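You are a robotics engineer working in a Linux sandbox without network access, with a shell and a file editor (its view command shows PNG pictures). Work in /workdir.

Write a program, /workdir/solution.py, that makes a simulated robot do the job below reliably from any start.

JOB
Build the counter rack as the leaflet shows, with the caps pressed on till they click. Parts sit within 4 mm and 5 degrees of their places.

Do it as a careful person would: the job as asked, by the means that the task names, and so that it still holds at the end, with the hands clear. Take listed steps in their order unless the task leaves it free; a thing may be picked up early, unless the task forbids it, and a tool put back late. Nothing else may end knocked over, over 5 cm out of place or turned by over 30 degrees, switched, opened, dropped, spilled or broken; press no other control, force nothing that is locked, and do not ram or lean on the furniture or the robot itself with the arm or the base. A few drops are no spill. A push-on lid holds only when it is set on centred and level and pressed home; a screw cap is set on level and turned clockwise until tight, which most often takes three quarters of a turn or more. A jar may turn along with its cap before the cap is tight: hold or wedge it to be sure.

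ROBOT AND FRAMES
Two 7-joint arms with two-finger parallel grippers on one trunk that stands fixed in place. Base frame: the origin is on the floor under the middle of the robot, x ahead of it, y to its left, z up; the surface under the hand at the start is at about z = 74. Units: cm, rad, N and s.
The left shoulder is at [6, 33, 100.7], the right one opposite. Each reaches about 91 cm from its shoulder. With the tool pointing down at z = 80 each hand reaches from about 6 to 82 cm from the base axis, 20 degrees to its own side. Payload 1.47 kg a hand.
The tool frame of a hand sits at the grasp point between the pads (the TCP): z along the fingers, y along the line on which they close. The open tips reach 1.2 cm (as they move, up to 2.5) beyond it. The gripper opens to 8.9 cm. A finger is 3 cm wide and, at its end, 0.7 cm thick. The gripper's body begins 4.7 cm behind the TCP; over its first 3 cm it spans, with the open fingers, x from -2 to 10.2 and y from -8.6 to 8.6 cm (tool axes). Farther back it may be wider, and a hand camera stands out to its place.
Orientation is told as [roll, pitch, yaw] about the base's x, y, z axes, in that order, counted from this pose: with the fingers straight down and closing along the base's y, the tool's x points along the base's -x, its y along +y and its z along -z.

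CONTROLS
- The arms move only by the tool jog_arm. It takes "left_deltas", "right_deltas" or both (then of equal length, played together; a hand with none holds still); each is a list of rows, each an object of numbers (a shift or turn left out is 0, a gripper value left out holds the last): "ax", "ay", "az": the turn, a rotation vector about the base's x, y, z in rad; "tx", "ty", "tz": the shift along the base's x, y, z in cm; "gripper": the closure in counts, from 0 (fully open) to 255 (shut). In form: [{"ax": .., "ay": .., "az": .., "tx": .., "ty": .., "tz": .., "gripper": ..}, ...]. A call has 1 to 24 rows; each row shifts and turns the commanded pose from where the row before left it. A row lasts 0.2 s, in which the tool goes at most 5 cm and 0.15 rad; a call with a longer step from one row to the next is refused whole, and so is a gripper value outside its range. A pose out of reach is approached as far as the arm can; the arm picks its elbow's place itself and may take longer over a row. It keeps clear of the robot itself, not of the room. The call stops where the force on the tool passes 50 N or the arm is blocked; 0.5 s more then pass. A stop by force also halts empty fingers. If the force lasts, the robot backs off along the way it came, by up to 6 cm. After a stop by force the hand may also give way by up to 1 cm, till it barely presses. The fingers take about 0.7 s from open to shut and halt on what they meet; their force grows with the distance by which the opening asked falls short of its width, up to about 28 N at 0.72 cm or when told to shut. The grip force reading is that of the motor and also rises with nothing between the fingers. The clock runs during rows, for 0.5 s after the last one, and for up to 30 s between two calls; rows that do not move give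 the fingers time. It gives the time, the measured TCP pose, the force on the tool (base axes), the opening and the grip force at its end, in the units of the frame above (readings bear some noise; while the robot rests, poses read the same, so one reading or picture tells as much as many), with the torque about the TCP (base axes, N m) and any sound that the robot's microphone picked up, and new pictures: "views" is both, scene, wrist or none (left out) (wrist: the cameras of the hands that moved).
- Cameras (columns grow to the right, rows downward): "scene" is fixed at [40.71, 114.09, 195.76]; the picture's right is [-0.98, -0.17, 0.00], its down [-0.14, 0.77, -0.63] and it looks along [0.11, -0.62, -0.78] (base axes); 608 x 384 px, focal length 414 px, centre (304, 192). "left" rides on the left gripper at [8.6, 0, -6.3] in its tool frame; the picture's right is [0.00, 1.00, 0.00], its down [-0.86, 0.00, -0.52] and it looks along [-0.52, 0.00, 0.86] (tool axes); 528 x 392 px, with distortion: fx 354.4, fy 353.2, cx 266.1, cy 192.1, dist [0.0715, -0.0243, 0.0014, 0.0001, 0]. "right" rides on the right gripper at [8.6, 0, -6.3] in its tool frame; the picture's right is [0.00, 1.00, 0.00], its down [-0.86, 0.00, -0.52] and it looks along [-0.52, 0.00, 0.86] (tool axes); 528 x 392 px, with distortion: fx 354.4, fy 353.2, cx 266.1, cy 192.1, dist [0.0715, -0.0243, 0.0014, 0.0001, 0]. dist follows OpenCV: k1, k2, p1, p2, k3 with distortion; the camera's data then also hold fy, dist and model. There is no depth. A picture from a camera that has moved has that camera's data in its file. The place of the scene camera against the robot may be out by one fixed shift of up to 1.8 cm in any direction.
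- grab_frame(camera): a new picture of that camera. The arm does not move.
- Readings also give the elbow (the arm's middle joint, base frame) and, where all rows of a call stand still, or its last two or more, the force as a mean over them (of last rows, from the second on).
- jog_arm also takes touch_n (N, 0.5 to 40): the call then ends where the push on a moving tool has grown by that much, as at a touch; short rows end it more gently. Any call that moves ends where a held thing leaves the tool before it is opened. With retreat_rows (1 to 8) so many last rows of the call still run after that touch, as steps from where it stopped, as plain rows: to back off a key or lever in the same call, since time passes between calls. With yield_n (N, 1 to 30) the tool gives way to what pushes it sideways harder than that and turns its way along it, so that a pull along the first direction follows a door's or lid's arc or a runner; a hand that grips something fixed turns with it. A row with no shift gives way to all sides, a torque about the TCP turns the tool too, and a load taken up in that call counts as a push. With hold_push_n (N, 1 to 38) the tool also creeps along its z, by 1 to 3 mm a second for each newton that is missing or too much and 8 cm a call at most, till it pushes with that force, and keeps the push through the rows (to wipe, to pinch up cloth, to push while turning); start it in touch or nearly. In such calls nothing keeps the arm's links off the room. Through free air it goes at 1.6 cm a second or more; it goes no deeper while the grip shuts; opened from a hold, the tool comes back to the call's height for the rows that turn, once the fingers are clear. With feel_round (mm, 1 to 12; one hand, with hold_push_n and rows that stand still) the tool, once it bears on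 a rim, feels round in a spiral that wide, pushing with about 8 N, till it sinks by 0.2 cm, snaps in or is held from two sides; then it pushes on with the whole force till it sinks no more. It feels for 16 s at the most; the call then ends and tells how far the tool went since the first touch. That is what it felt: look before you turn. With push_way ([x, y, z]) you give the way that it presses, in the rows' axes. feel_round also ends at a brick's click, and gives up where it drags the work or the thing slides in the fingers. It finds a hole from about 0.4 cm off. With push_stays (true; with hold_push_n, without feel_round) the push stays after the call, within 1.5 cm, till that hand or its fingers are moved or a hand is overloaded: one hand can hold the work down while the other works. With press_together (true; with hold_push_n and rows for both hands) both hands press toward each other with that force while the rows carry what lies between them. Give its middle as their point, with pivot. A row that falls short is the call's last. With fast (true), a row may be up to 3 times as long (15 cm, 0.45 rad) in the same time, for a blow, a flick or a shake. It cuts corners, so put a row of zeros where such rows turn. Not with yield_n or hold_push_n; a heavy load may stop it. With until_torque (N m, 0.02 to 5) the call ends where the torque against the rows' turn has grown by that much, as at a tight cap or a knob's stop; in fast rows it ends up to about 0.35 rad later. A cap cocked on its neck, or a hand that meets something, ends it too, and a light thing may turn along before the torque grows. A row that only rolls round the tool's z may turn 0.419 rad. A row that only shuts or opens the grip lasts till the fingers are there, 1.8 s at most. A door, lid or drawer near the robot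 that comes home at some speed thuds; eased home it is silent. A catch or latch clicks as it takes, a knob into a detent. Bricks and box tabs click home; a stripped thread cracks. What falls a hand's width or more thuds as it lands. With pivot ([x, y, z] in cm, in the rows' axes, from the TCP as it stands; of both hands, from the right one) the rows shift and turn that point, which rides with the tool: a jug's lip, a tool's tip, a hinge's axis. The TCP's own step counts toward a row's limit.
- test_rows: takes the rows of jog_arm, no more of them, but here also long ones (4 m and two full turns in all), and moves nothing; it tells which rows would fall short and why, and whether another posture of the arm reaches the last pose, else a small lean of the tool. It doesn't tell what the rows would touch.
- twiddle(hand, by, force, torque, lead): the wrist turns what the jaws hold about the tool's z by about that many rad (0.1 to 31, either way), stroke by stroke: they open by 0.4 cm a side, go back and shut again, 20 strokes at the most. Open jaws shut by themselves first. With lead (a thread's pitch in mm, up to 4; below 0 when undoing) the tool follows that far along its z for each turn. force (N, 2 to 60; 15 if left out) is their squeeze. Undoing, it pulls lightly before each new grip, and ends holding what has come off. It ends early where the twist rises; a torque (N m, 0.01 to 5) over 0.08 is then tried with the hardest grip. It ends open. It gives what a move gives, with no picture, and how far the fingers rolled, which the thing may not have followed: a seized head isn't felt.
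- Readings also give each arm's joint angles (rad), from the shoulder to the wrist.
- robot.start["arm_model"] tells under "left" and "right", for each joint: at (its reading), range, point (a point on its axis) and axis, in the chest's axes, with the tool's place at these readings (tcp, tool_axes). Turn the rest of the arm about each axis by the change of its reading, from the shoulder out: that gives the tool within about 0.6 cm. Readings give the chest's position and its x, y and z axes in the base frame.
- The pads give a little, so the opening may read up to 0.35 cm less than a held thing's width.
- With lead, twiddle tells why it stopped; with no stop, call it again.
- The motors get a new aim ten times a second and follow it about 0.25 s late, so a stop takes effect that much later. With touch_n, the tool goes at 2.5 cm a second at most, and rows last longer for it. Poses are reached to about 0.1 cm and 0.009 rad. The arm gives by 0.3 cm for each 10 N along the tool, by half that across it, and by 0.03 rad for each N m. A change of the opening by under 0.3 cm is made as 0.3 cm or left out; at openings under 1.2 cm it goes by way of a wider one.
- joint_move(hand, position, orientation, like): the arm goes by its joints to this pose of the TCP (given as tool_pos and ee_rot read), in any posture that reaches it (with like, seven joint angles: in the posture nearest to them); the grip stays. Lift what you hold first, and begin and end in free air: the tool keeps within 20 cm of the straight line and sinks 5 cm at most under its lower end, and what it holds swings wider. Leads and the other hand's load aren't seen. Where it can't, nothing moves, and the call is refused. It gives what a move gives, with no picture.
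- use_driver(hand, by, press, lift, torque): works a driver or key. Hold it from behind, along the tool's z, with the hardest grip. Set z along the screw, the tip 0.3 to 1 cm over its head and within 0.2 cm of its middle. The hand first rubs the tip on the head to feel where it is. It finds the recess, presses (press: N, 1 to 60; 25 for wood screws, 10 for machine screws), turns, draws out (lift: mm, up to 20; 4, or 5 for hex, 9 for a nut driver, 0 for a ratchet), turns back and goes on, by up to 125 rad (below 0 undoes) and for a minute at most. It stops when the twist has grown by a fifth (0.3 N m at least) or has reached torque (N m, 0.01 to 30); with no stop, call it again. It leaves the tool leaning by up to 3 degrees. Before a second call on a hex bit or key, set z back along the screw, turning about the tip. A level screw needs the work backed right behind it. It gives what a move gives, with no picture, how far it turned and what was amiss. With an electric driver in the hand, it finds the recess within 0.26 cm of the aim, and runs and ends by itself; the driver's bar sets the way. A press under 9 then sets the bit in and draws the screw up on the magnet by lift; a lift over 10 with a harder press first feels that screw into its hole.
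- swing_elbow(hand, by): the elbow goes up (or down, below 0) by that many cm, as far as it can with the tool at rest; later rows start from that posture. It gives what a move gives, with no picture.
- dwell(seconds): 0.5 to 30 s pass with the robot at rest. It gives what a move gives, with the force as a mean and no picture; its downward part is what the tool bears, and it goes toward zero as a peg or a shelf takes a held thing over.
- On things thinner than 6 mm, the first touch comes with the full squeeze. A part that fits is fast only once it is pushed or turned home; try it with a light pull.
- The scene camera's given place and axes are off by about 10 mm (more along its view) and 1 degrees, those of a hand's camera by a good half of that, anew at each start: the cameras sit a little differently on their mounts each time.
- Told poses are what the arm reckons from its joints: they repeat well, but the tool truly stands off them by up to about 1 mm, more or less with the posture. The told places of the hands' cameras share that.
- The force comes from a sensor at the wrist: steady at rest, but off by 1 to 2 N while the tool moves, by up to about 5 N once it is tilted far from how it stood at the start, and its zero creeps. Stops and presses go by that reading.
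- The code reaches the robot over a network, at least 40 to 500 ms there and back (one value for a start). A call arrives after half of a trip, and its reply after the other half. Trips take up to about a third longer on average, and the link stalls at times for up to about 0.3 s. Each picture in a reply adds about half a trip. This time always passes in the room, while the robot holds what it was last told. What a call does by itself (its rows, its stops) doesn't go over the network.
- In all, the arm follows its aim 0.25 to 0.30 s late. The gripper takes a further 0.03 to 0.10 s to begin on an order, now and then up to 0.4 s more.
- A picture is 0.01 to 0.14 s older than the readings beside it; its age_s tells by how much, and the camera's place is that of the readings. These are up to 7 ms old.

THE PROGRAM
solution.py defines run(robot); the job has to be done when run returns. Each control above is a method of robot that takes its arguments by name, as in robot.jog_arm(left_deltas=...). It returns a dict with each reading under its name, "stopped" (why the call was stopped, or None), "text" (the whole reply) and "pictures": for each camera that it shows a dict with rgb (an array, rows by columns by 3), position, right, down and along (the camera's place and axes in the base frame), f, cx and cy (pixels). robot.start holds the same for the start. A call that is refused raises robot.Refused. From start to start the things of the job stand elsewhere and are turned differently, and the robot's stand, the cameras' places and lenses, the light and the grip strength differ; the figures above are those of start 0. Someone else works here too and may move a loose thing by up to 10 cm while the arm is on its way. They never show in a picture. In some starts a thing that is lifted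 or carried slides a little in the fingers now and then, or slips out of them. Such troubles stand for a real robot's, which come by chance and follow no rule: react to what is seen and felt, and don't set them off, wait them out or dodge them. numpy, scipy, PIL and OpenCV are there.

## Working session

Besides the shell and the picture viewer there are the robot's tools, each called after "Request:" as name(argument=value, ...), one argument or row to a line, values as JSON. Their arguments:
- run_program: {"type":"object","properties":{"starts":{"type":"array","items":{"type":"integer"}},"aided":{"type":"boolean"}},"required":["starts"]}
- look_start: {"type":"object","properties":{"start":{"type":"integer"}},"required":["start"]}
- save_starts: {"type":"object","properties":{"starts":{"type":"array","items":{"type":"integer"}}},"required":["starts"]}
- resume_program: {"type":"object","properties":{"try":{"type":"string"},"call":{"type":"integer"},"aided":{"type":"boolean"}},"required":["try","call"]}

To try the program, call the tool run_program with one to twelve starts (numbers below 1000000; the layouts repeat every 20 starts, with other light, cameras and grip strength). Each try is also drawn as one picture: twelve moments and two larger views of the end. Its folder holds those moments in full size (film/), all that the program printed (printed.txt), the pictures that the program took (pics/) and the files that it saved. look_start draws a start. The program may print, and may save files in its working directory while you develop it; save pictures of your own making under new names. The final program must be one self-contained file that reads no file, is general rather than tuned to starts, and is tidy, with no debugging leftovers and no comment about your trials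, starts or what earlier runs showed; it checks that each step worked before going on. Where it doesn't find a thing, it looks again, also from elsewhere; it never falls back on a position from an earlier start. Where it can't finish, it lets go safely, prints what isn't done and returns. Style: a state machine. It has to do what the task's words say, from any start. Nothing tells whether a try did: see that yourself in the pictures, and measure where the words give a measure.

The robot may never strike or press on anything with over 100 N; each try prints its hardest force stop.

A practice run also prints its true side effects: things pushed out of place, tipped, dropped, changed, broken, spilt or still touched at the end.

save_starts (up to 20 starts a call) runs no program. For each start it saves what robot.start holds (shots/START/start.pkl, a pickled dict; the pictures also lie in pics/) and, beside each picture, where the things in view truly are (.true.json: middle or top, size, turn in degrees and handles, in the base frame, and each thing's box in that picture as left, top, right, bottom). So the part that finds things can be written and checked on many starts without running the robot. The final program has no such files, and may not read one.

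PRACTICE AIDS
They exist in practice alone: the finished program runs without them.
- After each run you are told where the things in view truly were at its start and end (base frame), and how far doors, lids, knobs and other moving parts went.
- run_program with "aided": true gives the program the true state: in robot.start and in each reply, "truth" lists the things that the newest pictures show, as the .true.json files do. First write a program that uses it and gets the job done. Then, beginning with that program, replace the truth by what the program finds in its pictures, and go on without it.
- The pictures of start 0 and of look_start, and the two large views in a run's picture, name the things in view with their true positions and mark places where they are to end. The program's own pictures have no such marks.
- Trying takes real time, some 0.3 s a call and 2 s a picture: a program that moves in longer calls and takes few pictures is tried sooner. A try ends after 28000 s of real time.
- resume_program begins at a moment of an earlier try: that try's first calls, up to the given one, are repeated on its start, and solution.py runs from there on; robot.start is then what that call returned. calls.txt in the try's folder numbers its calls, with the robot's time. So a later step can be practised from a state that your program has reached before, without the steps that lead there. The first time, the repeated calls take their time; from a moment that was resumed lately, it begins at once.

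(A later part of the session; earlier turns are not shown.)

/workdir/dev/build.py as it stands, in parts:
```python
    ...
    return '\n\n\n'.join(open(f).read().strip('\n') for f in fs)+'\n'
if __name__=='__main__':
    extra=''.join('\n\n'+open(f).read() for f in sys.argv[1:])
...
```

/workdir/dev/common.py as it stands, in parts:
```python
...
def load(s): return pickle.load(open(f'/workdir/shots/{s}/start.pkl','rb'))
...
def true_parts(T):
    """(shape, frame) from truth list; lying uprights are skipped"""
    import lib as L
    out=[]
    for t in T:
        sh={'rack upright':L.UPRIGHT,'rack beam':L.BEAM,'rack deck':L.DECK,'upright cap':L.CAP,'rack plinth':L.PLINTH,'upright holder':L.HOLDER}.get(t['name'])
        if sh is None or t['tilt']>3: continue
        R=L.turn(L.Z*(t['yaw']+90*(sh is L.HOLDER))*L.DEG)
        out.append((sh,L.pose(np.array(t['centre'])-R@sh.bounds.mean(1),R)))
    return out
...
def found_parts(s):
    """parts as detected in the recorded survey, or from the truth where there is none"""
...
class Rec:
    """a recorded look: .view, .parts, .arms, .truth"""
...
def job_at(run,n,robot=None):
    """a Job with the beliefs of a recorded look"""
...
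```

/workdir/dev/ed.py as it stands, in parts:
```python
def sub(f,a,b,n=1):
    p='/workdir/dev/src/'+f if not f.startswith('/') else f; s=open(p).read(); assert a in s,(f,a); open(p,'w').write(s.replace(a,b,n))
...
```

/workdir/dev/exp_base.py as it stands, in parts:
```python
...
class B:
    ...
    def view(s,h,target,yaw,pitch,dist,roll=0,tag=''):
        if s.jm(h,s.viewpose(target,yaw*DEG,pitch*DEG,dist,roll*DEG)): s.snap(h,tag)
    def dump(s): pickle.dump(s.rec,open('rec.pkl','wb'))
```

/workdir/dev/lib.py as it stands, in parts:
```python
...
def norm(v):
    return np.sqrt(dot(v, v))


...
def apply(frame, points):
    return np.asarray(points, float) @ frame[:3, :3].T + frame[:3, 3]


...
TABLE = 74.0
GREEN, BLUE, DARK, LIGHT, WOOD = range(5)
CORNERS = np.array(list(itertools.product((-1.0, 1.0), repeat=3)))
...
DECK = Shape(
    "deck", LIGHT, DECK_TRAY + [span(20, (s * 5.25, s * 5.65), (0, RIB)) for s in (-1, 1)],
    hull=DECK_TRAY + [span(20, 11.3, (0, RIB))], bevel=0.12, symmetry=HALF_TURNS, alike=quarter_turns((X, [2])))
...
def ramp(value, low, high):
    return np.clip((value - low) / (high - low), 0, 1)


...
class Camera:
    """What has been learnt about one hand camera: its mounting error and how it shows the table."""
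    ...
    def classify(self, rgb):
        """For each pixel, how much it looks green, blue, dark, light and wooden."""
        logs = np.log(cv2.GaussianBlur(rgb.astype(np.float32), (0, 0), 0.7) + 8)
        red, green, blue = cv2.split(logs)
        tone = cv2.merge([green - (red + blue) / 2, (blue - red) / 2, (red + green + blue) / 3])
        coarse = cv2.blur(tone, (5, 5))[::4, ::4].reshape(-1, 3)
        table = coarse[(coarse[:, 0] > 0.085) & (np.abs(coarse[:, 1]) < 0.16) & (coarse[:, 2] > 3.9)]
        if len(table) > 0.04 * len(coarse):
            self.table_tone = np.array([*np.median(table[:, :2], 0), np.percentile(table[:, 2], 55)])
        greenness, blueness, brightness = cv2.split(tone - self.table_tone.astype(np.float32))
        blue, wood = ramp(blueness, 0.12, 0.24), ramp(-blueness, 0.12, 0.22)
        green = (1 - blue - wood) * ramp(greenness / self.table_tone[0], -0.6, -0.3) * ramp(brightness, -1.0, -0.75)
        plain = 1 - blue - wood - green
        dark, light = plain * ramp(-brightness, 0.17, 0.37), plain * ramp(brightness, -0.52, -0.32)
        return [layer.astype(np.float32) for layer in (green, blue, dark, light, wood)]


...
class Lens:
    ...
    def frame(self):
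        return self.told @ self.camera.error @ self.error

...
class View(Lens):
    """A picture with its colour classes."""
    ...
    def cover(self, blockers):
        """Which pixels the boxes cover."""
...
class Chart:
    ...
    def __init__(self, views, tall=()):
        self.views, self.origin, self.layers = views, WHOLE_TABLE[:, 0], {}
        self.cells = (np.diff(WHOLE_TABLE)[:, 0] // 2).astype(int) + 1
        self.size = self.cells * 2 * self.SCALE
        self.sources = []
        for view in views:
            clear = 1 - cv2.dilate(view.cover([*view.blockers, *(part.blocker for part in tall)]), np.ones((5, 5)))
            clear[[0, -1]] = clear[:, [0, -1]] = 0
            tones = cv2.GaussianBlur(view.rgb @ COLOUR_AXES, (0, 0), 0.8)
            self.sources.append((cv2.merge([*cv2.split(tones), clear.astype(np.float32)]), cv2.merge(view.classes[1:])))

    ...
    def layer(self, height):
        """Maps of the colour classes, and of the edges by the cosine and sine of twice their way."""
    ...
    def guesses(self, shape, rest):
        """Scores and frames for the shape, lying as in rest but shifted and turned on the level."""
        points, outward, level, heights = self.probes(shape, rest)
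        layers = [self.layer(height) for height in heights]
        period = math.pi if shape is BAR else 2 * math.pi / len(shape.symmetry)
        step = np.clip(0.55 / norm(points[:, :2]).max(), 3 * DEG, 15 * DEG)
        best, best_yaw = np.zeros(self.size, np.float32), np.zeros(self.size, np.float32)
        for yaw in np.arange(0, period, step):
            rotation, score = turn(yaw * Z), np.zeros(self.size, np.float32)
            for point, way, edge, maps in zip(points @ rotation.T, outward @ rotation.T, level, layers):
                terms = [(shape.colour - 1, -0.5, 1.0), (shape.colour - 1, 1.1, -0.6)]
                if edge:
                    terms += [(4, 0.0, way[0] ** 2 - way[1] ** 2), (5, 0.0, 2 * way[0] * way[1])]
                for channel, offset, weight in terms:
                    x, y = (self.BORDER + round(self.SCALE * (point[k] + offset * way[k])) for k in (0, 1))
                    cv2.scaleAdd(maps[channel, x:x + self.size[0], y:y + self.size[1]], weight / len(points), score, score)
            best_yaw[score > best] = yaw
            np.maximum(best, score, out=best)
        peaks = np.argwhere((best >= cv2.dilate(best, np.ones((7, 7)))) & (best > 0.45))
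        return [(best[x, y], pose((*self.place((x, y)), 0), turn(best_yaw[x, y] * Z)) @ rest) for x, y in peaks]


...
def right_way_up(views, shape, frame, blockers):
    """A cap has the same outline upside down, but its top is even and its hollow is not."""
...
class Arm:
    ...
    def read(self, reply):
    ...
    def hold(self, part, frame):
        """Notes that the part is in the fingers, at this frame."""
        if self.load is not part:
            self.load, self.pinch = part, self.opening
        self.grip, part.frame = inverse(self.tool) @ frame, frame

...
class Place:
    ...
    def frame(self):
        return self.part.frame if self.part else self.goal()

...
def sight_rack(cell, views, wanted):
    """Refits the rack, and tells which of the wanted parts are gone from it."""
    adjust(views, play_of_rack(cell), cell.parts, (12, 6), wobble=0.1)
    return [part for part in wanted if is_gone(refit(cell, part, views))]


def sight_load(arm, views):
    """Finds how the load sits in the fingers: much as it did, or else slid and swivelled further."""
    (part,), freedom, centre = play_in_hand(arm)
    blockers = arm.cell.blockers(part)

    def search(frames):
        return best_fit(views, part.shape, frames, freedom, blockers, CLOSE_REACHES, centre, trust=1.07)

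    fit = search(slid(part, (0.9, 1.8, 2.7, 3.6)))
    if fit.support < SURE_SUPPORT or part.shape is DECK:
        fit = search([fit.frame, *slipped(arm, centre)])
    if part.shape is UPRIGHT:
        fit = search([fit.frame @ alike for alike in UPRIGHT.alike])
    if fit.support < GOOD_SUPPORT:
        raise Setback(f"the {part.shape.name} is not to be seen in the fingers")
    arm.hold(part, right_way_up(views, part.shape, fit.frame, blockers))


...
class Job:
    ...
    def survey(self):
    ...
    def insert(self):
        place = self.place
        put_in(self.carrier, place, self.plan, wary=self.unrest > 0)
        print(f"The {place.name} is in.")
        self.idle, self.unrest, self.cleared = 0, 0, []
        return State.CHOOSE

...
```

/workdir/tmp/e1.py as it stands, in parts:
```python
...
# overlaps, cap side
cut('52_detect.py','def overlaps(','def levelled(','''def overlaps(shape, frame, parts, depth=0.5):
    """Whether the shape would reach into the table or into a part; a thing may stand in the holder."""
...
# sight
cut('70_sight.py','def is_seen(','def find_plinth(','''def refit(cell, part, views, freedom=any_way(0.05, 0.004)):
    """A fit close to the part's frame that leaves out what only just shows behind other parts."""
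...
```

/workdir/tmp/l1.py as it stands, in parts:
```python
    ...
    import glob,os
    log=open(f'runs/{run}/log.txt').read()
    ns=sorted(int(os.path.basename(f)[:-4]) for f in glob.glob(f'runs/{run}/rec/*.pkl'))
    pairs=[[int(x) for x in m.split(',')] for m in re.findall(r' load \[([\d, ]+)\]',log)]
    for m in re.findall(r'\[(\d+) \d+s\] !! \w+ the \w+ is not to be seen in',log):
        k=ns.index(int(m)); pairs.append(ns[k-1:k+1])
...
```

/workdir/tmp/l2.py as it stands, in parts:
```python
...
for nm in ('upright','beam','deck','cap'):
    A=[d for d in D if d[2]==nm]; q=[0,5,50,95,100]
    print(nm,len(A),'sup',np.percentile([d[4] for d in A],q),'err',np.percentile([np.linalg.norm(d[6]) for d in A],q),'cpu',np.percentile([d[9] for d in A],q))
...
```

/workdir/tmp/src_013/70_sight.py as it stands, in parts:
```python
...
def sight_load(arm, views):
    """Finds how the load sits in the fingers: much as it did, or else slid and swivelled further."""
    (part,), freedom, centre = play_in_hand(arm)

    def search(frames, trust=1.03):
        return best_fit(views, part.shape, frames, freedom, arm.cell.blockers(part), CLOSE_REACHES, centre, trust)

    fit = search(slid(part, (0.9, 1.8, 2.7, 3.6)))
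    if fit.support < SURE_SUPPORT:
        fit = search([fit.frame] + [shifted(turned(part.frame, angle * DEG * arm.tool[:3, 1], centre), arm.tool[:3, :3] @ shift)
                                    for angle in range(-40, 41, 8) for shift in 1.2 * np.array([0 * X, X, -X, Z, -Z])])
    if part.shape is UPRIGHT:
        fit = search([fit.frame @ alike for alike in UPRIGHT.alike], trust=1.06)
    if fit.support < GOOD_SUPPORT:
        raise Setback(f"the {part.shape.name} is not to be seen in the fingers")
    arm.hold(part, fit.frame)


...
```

View /workdir/tmp/a.png

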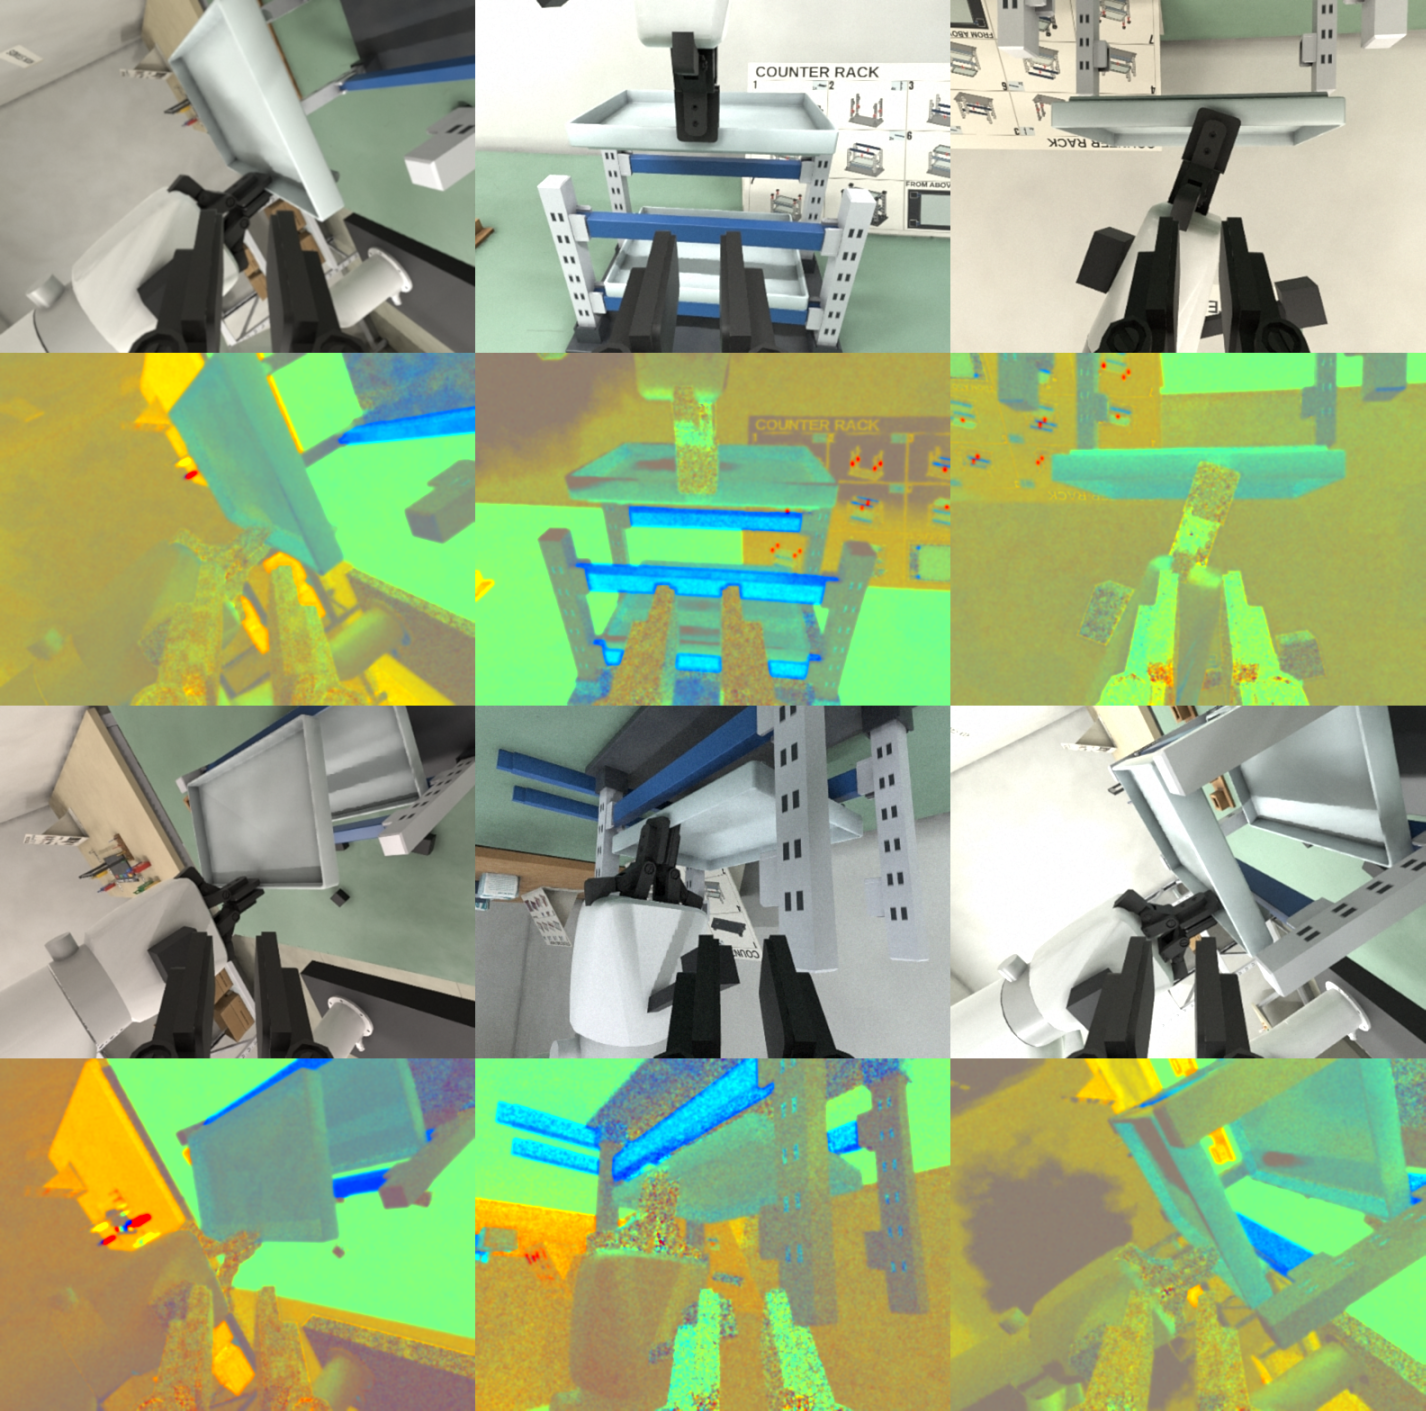

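```bash
cd /workdir && export OMP_NUM_THREADS=1 OPENBLAS_NUM_THREADS=1 && cat > tmp/d2.py <<'E'
import sys,glob,os; sys.path.insert(0,'/workdir/dev')
from common import *
import lib as L
np.set_printoptions(precision=0,suppress=True,linewidth=200)
def stats(items,label):
    for h in ('left','right'):
        A={k:[] for k in ('deck','upright','rest')}; tones=[]
        for hh,v,parts,tone in items:
            if hh!=h: continue
            lg=np.log(cv2.GaussianBlur(v.rgb,(0,0),1.2)+8); b=(lg[...,2]-lg[...,0])/2-tone[1]; g=lg[...,1]-(lg[...,0]+lg[...,2])/2-tone[0]
            light=(v.classes[L.LIGHT]>.9)&(v.rgb.max(-1)<250); tones.append(tone)
            k=np.ones((7,7))
            m={n:v.cover([p.blocker for p in parts if p.shape.name==n]) for n in ('deck','upright')}
            rob=cv2.dilate(v.cover(v.blockers),k)>0; allp=cv2.dilate(v.cover([p.blocker for p in parts if p.shape is not L.LEAFLET]),k)>0
            for n,mask in (('deck',(cv2.erode(m['deck'],k)>0)&~(m['upright']>0)&~rob),('upright',(cv2.erode(m['upright'],k)>0)&~(m['deck']>0)&~rob),('rest',~allp)):
                s=mask&light; A[n].append(np.stack([b[s],g[s]],1)[::7])
        if not tones: continue
        print(f'{label:4}',h[0],(1000*np.median(tones,0)[:2]),*[f"{n[0]} b{1000*np.percentile(np.vstack(a)[:,0],[10,50,90])} g{1000*np.percentile(np.vstack(a)[:,1],50):.0f}" for n,a in A.items() if len(np.vstack(a))])
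for s in (0,2,6,9,12,18):
    run=f'013_start{s}'; ns=sorted(int(os.path.basename(f)[:-4]) for f in glob.glob(f'runs/{run}/rec/*.pkl'))
    items=[]
    for n in ns[14:130:3]:
        r=Rec(run,n); items.append((r.h,r.view,r.parts,r.view.camera.table_tone.copy()))
    stats(items,f'r{s}')
for f in sorted(glob.glob('tmp/found*.pkl')):
    s=int(f[9:-4])
    if s in (0,2,6,9,12,18): continue
    try: S=survey(s)
    except Exception: continue
    cams={'left':L.Camera(),'right':L.Camera()}; items=[]; P=found_parts(s)
    for r in S:
        v=L.View(r['pic'],cams[r['h']],r['blockers']); items.append((r['h'],v,P,v.camera.table_tone.copy()))
    stats(items,f's{s}')
E
python3 tmp/d2.py | sed -e 's/\.//g' -e 's/  */ /g' -e 's/\[ /[/g'
```

```text
r0 l [134 1] d b[5 9 17] g-100 u b[-6 -1 5] g-132 r b[-48 -30 -21] g-127
r0 r [120 -22] d b[9 12 16] g-101 u b[-7 -0 6] g-134 r b[-50 -30 -22] g-123
r2 l [138 -22] d b[7 11 17] g-102 u b[-6 -1 5] g-129 r b[-51 -34 -24] g-117
r2 r [138 7] d b[8 11 15] g-96 u b[-1 3 7] g-110 r b[-44 -24 -14] g-115
r6 l [138 39] d b[4 10 17] g-109 u b[-13 -6 2] g-128 r b[-54 -33 -24] g-119
r6 r [130 8] d b[6 11 16] g-108 u b[-12 -3 6] g-120 r b[-55 -32 -19] g-117
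r9 l [141 -35] d b[11 15 21] g-96 u b[-8 -1 5] g-117 r b[-43 -27 -17] g-119
r9 r [122 -58] d b[12 15 17] g-97 u b[-9 1 6] g-129 r b[-45 -26 -17] g-118
r12 l [126 -99] d b[7 14 21] g-105 u b[-9 -3 5] g-126 r b[-49 -33 -23] g-124
r12 r [145 12] d b[8 12 19] g-97 u b[-8 -3 5] g-126 r b[-45 -32 -16] g-115
r18 l [148 -5] d b[6 13 18] g-105 u b[-11 -2 5] g-133 r b[-41 -28 -18] g-125
r18 r [151 -13] d b[12 16 19] g-111 u b[-6 0 6] g-133 r b[-38 -27 -20] g-123
s1 l [119 22] d b[3 8 14] g-103 u b[-14 -8 -3] g-119 r b[-72 -36 -26] g-107
s1 r [119 30] d b[1 7 15] g-100 u b[-17 -6 -3] g-122 r b[-70 -46 -20] g-106
s10 l [141 -2] d b[6 12 18] g-110 u b[-15 -4 4] g-122 r b[-72 -33 -22] g-114
s10 r [137 9] d b[8 13 18] g-104 u b[-8 1 8] g-122 r b[-56 -49 -28] g-103
s13 l [149 -39] d b[11 16 19] g-106 u b[-16 -5 1] g-110 r b[-53 -32 -20] g-110
s13 r [162 -30] d b[11 15 18] g-104 u b[-15 -4 1] g-108 r b[-48 -35 -20] g-106
s14 l [149 -37] d b[10 14 18] g-115 u b[-17 -1 7] g-126 r b[-78 -34 -22] g-117
s14 r [139 -21] d b[13 16 20] g-108 u b[-5 6 9] g-123 r b[-52 -46 -20] g-114
s15 l [150 6] d b[8 11 15] g-109 u b[-16 -5 -2] g-132 r b[-55 -35 -24] g-113
s15 r [172 53] d b[7 11 15] g-109 u b[-10 -5 9] g-127 r b[-56 -50 -23] g-117
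s16 l [139 -3] d b[10 14 17] g-113 u b[-16 -5 -1] g-130 r b[-65 -35 -25] g-117
s16 r [135 -3] d b[10 13 17] g-109 u b[-33 -11 -2] g-121 r b[-53 -45 -21] g-111
s17 l [143 15] d b[9 12 15] g-110 u b[-13 -6 -3] g-130 r b[-85 -49 -26] g-111
s17 r [141 23] d b[9 12 15] g-105 u b[-12 -5 -1] g-107 r b[-62 -48 -20] g-108
s19 l [142 -44] d b[12 16 20] g-109 u b[-17 -1 4] g-127 r b[-72 -27 -13] g-113
s19 r [130 -68] d b[14 19 23] g-108 u b[-5 -0 4] g-124 r b[-72 -27 -13] g-108
s3 l [123 9] d b[6 9 14] g-109 u b[-11 -6 -1] g-115 r b[-68 -44 -27] g-113
s3 r [126 39] d b[6 10 14] g-107 u b[-13 -5 0] g-112 r b[-75 -52 -24] g-109
s4 l [134 -43] d b[11 14 17] g-113 u b[-9 -2 2] g-128 r b[-124 -36 -24] g-116
s4 r [144 5] d b[11 13 16] g-111 u b[-12 -2 1] g-118 r b[-57 -49 -24] g-116
s5 l [134 17] d b[9 11 15] g-106 u b[-21 -4 1] g-118 r b[-71 -37 -21] g-108
s5 r [120 -23] d b[10 12 17] g-103 u b[-7 -2 1] g-117 r b[-48 -38 -19] g-102
s8 l [146 -10] d b[11 14 17] g-110 u b[-8 -2 4] g-123 r b[-63 -31 -24] g-108
s8 r [146 -28] d b[11 15 18] g-103 u b[-3 3 8] g-109 r b[-52 -43 -17] g-111
```

```bash
cd /workdir && export OMP_NUM_THREADS=1 OPENBLAS_NUM_THREADS=1 && grep -n "GREEN\|\.colour\|classes" dev/src/*.py | cut -c1-170; cat > tmp/e2.py <<'E'
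import sys; sys.path.insert(0,'/workdir/dev')
from ed import *
sub('30_parts.py','GREEN, BLUE, DARK, LIGHT, WOOD = range(5)','BLUE, DARK, WOOD, LIGHT, COOL = range(5)')
sub('30_parts.py','"deck", LIGHT,','"deck", COOL,')
sub('40_camera.py','"""For each pixel, how much it looks green, blue, dark, light and wooden."""','"""For each pixel, how much it looks blue, dark, wooden, light, and light with a cool tint."""')
sub('40_camera.py','''        return [layer.astype(np.float32) for layer in (green, blue, dark, light, wood)]''',
'''        glare = ramp(rgb.max(-1), 243, 253)
        cool = light * ((1 - glare) * ramp(cv2.GaussianBlur(blueness, (0, 0), 1.1), -0.018, 0.0) + 0.5 * glare)
        return [layer.astype(np.float32) for layer in (blue, dark, wood, light, cool)]''')
sub('52_detect.py','cv2.merge(view.classes[1:])','cv2.merge(view.classes[:COOL])')
sub('52_detect.py','''                terms = [(shape.colour - 1, -0.5, 1.0), (shape.colour - 1, 1.1, -0.6)]''','''                terms = [(colour, -0.5, 1.0), (colour, 1.1, -0.6)]''')
sub('52_detect.py','''        layers = [self.layer(height) for height in heights]''','''        layers, colour = [self.layer(height) for height in heights], min(shape.colour, LIGHT)''')
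sub('70_sight.py','arm.hold(part, right_way_up(views, part.shape, fit.frame, blockers))','arm.hold(part, fit.frame)')
E
python3 tmp/e2.py; python3 dev/build.py
cat > tmp/l3.py <<'E'
# cached replay set of in-hand sightings
import sys,re,pickle,time,glob,os; sys.path.insert(0,'/workdir/dev')
from common import *
import lib as L
np.set_printoptions(precision=2,suppress=True,linewidth=200)
NAMES={"rack upright":L.UPRIGHT,"rack beam":L.BEAM,"rack deck":L.DECK,"upright cap":L.CAP}
def cases(runs,shape):
    for run in runs:
        log=open(f'runs/{run}/log.txt').read()
        ns=sorted(int(os.path.basename(f)[:-4]) for f in glob.glob(f'runs/{run}/rec/*.pkl'))
        pairs=[[int(x) for x in m.split(',')] for m in re.findall(r' load \[([\d, ]+)\]',log)]
        for m in re.findall(r'\[(\d+) \d+s\] !! \w+ the \w+ is not to be seen in',log):
            k=ns.index(int(m)); pairs.append(ns[k-1:k+1])
        for p in sorted(pairs):
            d=pickle.load(open(f'runs/{run}/rec/{p[-1]}.pkl','rb'))
            if any(a['load'] is not None and d['parts'][a['load']][0]==shape for a in d['arms'].values()): yield run,p
def setup(run,p):
    cams={}; R=[Rec(run,n,cams) for n in p]; views=[r.view for r in R]
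    j=job_at(run,p[-1]); arm=j.carrier
    L.sight_rack(j.cell,views,())
    T=[t for r in R for t in r.truth or [] if NAMES.get(t['name']) is arm.load.shape]
    t0=min(T,key=lambda t:L.norm(arm.load.centre-t['centre'])) if T else None
    return j,arm,views,t0
fits=[]; bf=L.best_fit
def spy(*a,**k): fits.append(bf(*a,**k)); return fits[-1]
L.best_fit=spy
if __name__=='__main__':
    shape,half=sys.argv[1],int(sys.argv[2]); exec(sys.argv[3] if len(sys.argv)>3 else '')
    out=[]
    for run,p in list(cases(sorted(x[5:] for x in glob.glob('runs/013_*')),shape))[half::2]:
        j,arm,views,t0=setup(run,p); part=arm.load; t=time.time()
        if not t0: continue
        try: L.sight_load(arm,views); ok=1
        except L.Setback: ok=0; part.frame=fits[-1].frame
        cen=L.apply(part.frame,part.shape.bounds.mean(1)); tilt=np.degrees(np.arccos(np.clip(part.frame[2,2],-1,1)))
        out.append((run,p,shape,ok,fits[-1].support,fits[-1].count,cen-t0['centre'],tilt,t0['tilt'],time.time()-t))
    pickle.dump(out,open(f'tmp/l1_{"ab"[half]}.pkl','wb'))
E
sed -i 's/^    A=\[d for d in D if d\[2\]==nm\]; q=\[0,5,50,95,100\]/    A=[d for d in D if d[2]==nm]; q=[0,5,50,95,100]\n    if not A: continue/' tmp/l2.py
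cat > tmp/l4 <<'E'
#!/bin/bash
cd /workdir; export OMP_NUM_THREADS=1 OPENBLAS_NUM_THREADS=1
python3 tmp/l3.py $1 0 "$2" & python3 tmp/l3.py $1 1 "$2"; wait; python3 tmp/l2.py | sed -e 's/  */ /g'
E
chmod +x tmp/l4; time tmp/l4 deck
```

```text
dev/src/30_parts.py:6:GREEN, BLUE, DARK, LIGHT, WOOD = range(5)
dev/src/30_parts.py:38:        self.name, self.colour, self.bevel = name, colour, bevel
dev/src/40_camera.py:91:    """A picture with its colour classes."""
dev/src/40_camera.py:101:        self.classes = camera.classify(self.rgb)
dev/src/45_fit.py:60:    own = view.classes[shape.colour]
dev/src/52_detect.py:23:            self.sources.append((cv2.merge([*cv2.split(tones), clear.astype(np.float32)]), cv2.merge(view.classes[1:])))
dev/src/52_detect.py:29:        """Maps of the colour classes, and of the edges by the cosine and sine of twice their way."""
dev/src/52_detect.py:34:            for view, (tones, classes) in zip(self.views, self.sources):
dev/src/52_detect.py:41:                total[..., :4] += sample(classes, pixels) * clear
dev/src/52_detect.py:72:                terms = [(shape.colour - 1, -0.5, 1.0), (shape.colour - 1, 1.1, -0.6)]
deck 95 sup [0.21 0.31 0.38 0.52 0.56] err [0.03 0.07 0.19 1.29 2.58] cpu [1.65 2.14 2.87 3.94 4.33]
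 start0 [251] 1 0.49 134 [ 0.39 0.62 -0.14] 2.0 2
 start0 [473, 477] 0 0.32 202 [ 0.37 -0.39 1.14] 11.4 25
 start12 [423, 426] 0 0.31 243 [ 0.06 -0.77 1.31] 5.7 4
 start12 [438, 441] 0 0.30 193 [ 0.17 0.09 -0.04] 0.1 1
 start12 [470, 472] 0 0.32 214 [ 0.04 0.4 -0.02] 1.0 1
 start12 [482, 484] 0 0.32 221 [ 0.17 0.35 -0. ] 1.0 1
 start12 [510, 512] 1 0.34 228 [0.21 0.59 0.02] 1.4 1
 start12 [520, 523] 0 0.21 191 [ 0.41 0.39 -0.1 ] 0.3 0
 start12 [536, 539] 0 0.31 281 [-0.24 -0.5 1.09] 7.6 0
 start18 [305, 309] 1 0.39 287 [0.25 0.28 0.77] 6.2 0
 start9 [499, 503] 1 0.33 303 [-0.15 -0.14 1.47] 8.4 3
 start12 [261, 264] 1 0.37 312 [0.13 0.24 1.16] 7.2 2
 start12 [414, 418] 0 0.29 173 [ 0.05 0.22 -0. ] 4.5 4
 start12 [432, 435] 1 0.34 170 [0.38 0.18 1.36] 7.6 4
 start12 [474, 477] 0 0.31 251 [ 0.3 0.4 -0.03] 1.5 1
 start12 [525, 531] 1 0.32 173 [0.64 0.29 0.02] 1.8 0
 start12 [545, 547] 0 0.32 234 [ 0.08 0.1 -0.1 ] 0.3 0
 start12 [573, 577] 0 0.31 177 [-0.3 0.3 -1.28] 9.5 1
 start18 [312, 316] 1 0.42 198 [0.09 0.15 2.57] 20.8 0
 start18 [732, 735] 0 0.27 179 [ 0.31 0.11 -0.08] 1.4 2
 start2 [486, 489] 0 0.30 214 [ 0.12 0.09 -0.04] 0.1 0
 start9 [243, 247] 0 0.31 226 [-0.09 0.08 -0. ] 0.5 0
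 start9 [345, 349] 1 0.33 205 [ 0.81 -0.59 -0.39] 1.0 0
real	2m30.620s
user	4m54.842s
sys	0m0.510s
```

```bash
cd /workdir; wc -l dev/src/*.py; cat dev/src/00_head.py dev/src/30_parts.py dev/src/35_hand.py
```

```text
    15 dev/src/00_head.py
    91 dev/src/10_geometry.py
   111 dev/src/20_kinematics.py
   159 dev/src/30_parts.py
    26 dev/src/35_hand.py
   112 dev/src/40_camera.py
   176 dev/src/45_fit.py
   137 dev/src/50_collision.py
   208 dev/src/52_detect.py
   122 dev/src/55_motion.py
   262 dev/src/60_robot.py
    80 dev/src/62_grasps.py
   161 dev/src/64_places.py
   212 dev/src/66_routes.py
   245 dev/src/70_sight.py
   217 dev/src/72_skills.py
   270 dev/src/80_machine.py
  2604 total
"""Builds the counter rack: uprights, lower beams, lower deck, upper beams, upper deck, caps.

Lengths are in cm, angles in rad and poses are 4 x 4 matrices in the robot's base frame.
"""
import itertools
import math
from collections import namedtuple
from enum import Enum, auto
from functools import cache

import cv2
import numpy as np
from scipy.sparse.csgraph import dijkstra
from scipy.spatial.distance import cdist
from scipy.spatial.transform import Rotation
# --------------------------------------------------------------------------------------
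# The parts, as unions of boxes
# --------------------------------------------------------------------------------------

TABLE = 74.0
BLUE, DARK, WOOD, LIGHT, COOL = range(5)
CORNERS = np.array(list(itertools.product((-1.0, 1.0), repeat=3)))


def span(x, y, z):
    """A box from its extent along each axis: a (low, high) pair, or a width about zero."""
    return [(-v / 2, v / 2) if np.isscalar(v) else (min(v), max(v)) for v in (x, y, z)]


def walls(outer, inner, z, centre=(0.0, 0.0)):
    """Four boxes round a rectangular opening."""
    (ox, oy), (ix, iy) = np.broadcast_to(outer, 2) / 2, np.broadcast_to(inner, 2) / 2
    boxes = [span((s * ix, s * ox), 2 * oy, z) for s in (-1, 1)] + [span(2 * ix, (s * iy, s * oy), z) for s in (-1, 1)]
    return list(np.array(boxes) + np.array([*centre, 0.0])[:, None])


def box_corners(boxes):
    return boxes.mean(2)[:, None] + CORNERS * np.diff(boxes)[:, None, :, 0] / 2


def quarter_turns(*axes_and_counts):
    """Rotations by so many quarter turns about each axis."""
    return [turn(axis * count * math.pi / 2) for axis, counts in axes_and_counts for count in counts]


class Shape:
    """Boxes to look at, coarser boxes to keep clear of, and sample points on the edges.

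    Turns in symmetry leave the shape as it is; turns in alike leave it much the same to look at.
    """

    def __init__(self, name, colour, boxes, hull=None, bevel=0.0, slots=(), symmetry=(), alike=()):
        self.name, self.colour, self.bevel = name, colour, bevel
        self.boxes = np.array(boxes, float)
        self.hull = self.boxes if hull is None else np.array(hull, float)
        self.bounds = np.stack([self.boxes[:, :, 0].min(0), self.boxes[:, :, 1].max(0)], -1)
        self.middle = Z * self.bounds[2].mean()
        self.corners = box_corners(self.hull).reshape(-1, 3)
        self.symmetry, self.alike = ([pose(self.middle - rotation @ self.middle, rotation) for rotation in (np.eye(3), *turns)]
                                     for turns in (symmetry, alike))
        samples = [*self.edge_samples(), *self.slot_samples(slots)]
        self.points, self.normals, self.owner, self.spacing = (np.array(column) for column in zip(*samples))
        self.printed = self.owner < 0
        self.tangents = cross(self.normals[:, 0], self.normals[:, 1])

    def contains(self, points):
        inside = (points[:, None] > self.boxes[..., 0]) & (points[:, None] < self.boxes[..., 1])
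        return inside.all(2).any(1)

    def edge_samples(self):
        """Points on the outward edges of the union, with the normals of the two faces there.

        Two in three are meant for near views alone; these tell their spacing.
        """
        for (number, box), axis, sides in itertools.product(enumerate(self.boxes), range(3), np.ndindex(2, 2)):
            length = box[axis, 1] - box[axis, 0]
            if length < 0.45:
                continue
            count = 3 * int(np.clip(round(2.2 * math.sqrt(length) + 0.3 * length), 2, 18))
            line, faces = np.empty((count, 3)), np.zeros((2, 3))
            line[:, axis] = box[axis, 0] + length * (np.arange(count) + 0.5) / count
            for k, side in enumerate(sides):
                other = (axis + 1 + k) % 3
                line[:, other], faces[k, other] = box[other, side], 2 * side - 1
            probes = [faces[0] + faces[1], faces[0] - faces[1], faces[1] - faces[0]]
            for k in np.nonzero(~np.any([self.contains(line + 0.02 * probe) for probe in probes], 0))[0]:
                yield line[k], faces, number, np.inf if k % 3 == 1 else length / count

    def resting(self, frame, height):
        """The frame, raised or lowered until the shape's lowest corner is at the height."""
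        return shifted(frame, Z * (height - apply(frame, self.corners)[:, 2].min()))

    @staticmethod
    def slot_samples(slots):
        """Points round the dark slots, with the face's normal and the way out of the slot."""
        for centre, way in itertools.product(slots, (X, -X, Z, -Z)):
            yield centre + way * (0.2, 0, 0.5), np.array([Y * np.sign(centre[1]), way]), -1, np.inf


HALF_TURNS = quarter_turns((Z, [2]))

PLATE, SOCKET_TOP = 1.2, 3.8
SOCKETS = [(x, y) for x in (-13.5, 13.5) for y in (-6.5, 6.5)]
PLINTH = Shape(
    "plinth", DARK,
    [span(32, 18, (0, PLATE))]
    + [b for s in SOCKETS for b in walls(2.9, 2.1, (PLATE, 3.55), s) + walls(2.9, 2.5, (3.55, SOCKET_TOP), s)],
    hull=[span(32, 18, (0, PLATE))] + [span((x - 1.45, x + 1.45), (y - 1.45, y + 1.45), (PLATE, SOCKET_TOP))
                                       for x, y in SOCKETS],
    bevel=0.04, symmetry=HALF_TURNS)

POST, POST_HEIGHT = 2.0, 21.5
POCKET_FLOORS, POCKET_DEPTH = (5.1, 15.6), 2.8
UPRIGHT = Shape(
    "upright", LIGHT,
    [span(POST, POST, (0, POST_HEIGHT - 0.15)), span(1.7, 1.7, (POST_HEIGHT - 0.15, POST_HEIGHT))]
    + [span((1, 2.4), 0.86, (z - 0.5, z)) for z in POCKET_FLOORS]
    + [span((1, 2.4), (s * 0.43, s * 0.84), (z - 0.5, z + 2.55)) for z in POCKET_FLOORS for s in (-1, 1)]
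    + [span((1, 2.2), (s * 0.68, s * 0.84), (z + 2.55, z + POCKET_DEPTH)) for z in POCKET_FLOORS for s in (-1, 1)],
    hull=[span(POST, POST, (0, POST_HEIGHT))] + [span((1, 2.4), 1.7, (z - 0.5, z + POCKET_DEPTH)) for z in POCKET_FLOORS],
    slots=[np.array([x, y, 4.6 + 2.7 * k]) for x in (-0.37, 0.37) for y in (-1, 1) for k in range(6)],
    alike=quarter_turns((Z, [1, 2, 3]), (X, [2]), (Y, [2]), (unit(X + Y), [2]), (unit(X - Y), [2])))

TONGUE_DROP, BEAM_TOP = 0.9, 1.1
BEAM = Shape(
    "beam", BLUE,
    [span(21.95, 1.4, 2 * BEAM_TOP)] + [span((s * 10.975, s * 12.4), 0.8, (-TONGUE_DROP, BEAM_TOP)) for s in (-1, 1)],
    bevel=0.04, symmetry=HALF_TURNS, alike=quarter_turns((X, [1, 2, 3])))

RIB, DECK_TOP = 0.7, 2.8
DECK_TRAY = [span(21.6, 14.4, (RIB, RIB + 0.3))] + walls((21.6, 14.4), (21.0, 13.8), (RIB + 0.3, DECK_TOP))
DECK = Shape(
    "deck", COOL, DECK_TRAY + [span(20, (s * 5.25, s * 5.65), (0, RIB)) for s in (-1, 1)],
    hull=DECK_TRAY + [span(20, 11.3, (0, RIB))], bevel=0.12, symmetry=HALF_TURNS, alike=quarter_turns((X, [2])))

CAP_WIDTH, CAP_HEIGHT, CAP_DEPTH = 2.7, 1.8, 1.3
CAP = Shape(
    "cap", DARK,
    [span(CAP_WIDTH, CAP_WIDTH, (CAP_DEPTH, CAP_HEIGHT))] + walls(CAP_WIDTH, 2.1, (0, CAP_DEPTH)),
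    hull=[span(CAP_WIDTH, CAP_WIDTH, (0, CAP_HEIGHT))], bevel=0.08,
    symmetry=quarter_turns((Z, [1, 2, 3])), alike=quarter_turns((X, [1, 2, 3]), (Y, [1, 3])))

HOLDER_CUPS = (-9.6, -3.2, 3.2, 9.6)
HOLDER = Shape(
    "holder", WOOD,
    [span(25, 7, (0, 0.7))] + [b for x in HOLDER_CUPS for b in walls(3.8, 2.3, (0.7, 3), (x, 0))],
    hull=[span(25, 7, (0, 0.7))] + [span((x - 1.9, x + 1.9), 3.8, (0.7, 3)) for x in HOLDER_CUPS], symmetry=HALF_TURNS)

LEAFLET_LEAN = turn(-54 * DEG * Y)
LEAFLET = Shape(
    "leaflet", LIGHT, [span(12, 42, 0.3)],
    hull=[span((-6, 27), 42.4, 0.3), span((1, 9), 42.4, (-8, 0)), span((9, 27), 42.4, (-12, 0))])

BAR = Shape("bar", LIGHT, [span(POST, POST, (0, POST_HEIGHT))])


class Part:
    """A thing in the room, where it is believed to be."""

    def __init__(self, shape, frame, done=False):
        self.shape, self.frame, self.done = shape, frame, done

    @property
    def level(self):
        """Whether it rests squarely on the table."""
        return np.abs(self.frame[2, :3]).max() > 0.99999 and abs(apply(self.frame, self.shape.corners)[:, 2].min() - TABLE) < 0.01

    @property
    def centre(self):
        return apply(self.frame, self.shape.middle)

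    @property
    def blocker(self):
        return self.frame, self.shape.hull
# --------------------------------------------------------------------------------------
# The hand, as boxes in the tool frame
# --------------------------------------------------------------------------------------

FULL_OPENING = 8.89
CAMERA = pose((8.6, 0, -6.3), np.stack([Y, cross(unit((-0.5175, 0, 0.8557)), Y), unit((-0.5175, 0, 0.8557))], 1))
PALM = np.array([span((-2.4, 2.8), 10.5, (-8.0, -4.6)), span((-3.8, 3.8), 10.5, (-18.0, -8.0)),
                 span((-5.9, -3.3), 3.6, (-13.2, -8.3)), span((7.3, 11.2), 2.8, (-10.9, -6.2)),
                 span((3.6, 7.6), 1.2, (-13.5, -9.3))])


def tip_reach(opening):
    """How far the finger tips stand beyond the grasp point."""
    return math.sqrt(5.5 ** 2 - (opening / 2 - 0.9) ** 2) - 3.0


def finger_boxes(opening, widest=None):
    """Tips, fingers and knuckles, over the whole travel between two openings."""
    widest = opening if widest is None else widest
    inner, outer = opening / 2, widest / 2
    far, near = tip_reach(opening), tip_reach(widest)
    elbow = 0.65 * widest / FULL_OPENING
    pieces = [(2.0, 0.72, (near - 0.8, far)), (2.9, 1.05, (near - 1.5, far - 0.5)),
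              (3.2, 1.45, (near - 4.2, far - 1.3)), (2.9, 2.7, (near - 5.6, far - 3.9)),
              (2.0, 5.2 - 1.3 * elbow, (near - 7.6 - 4.6 * elbow, far - 5.3))]
    return np.array([span(width, (s * inner, s * (outer + thick)), z) for width, thick, z in pieces for s in (-1, 1)])
```

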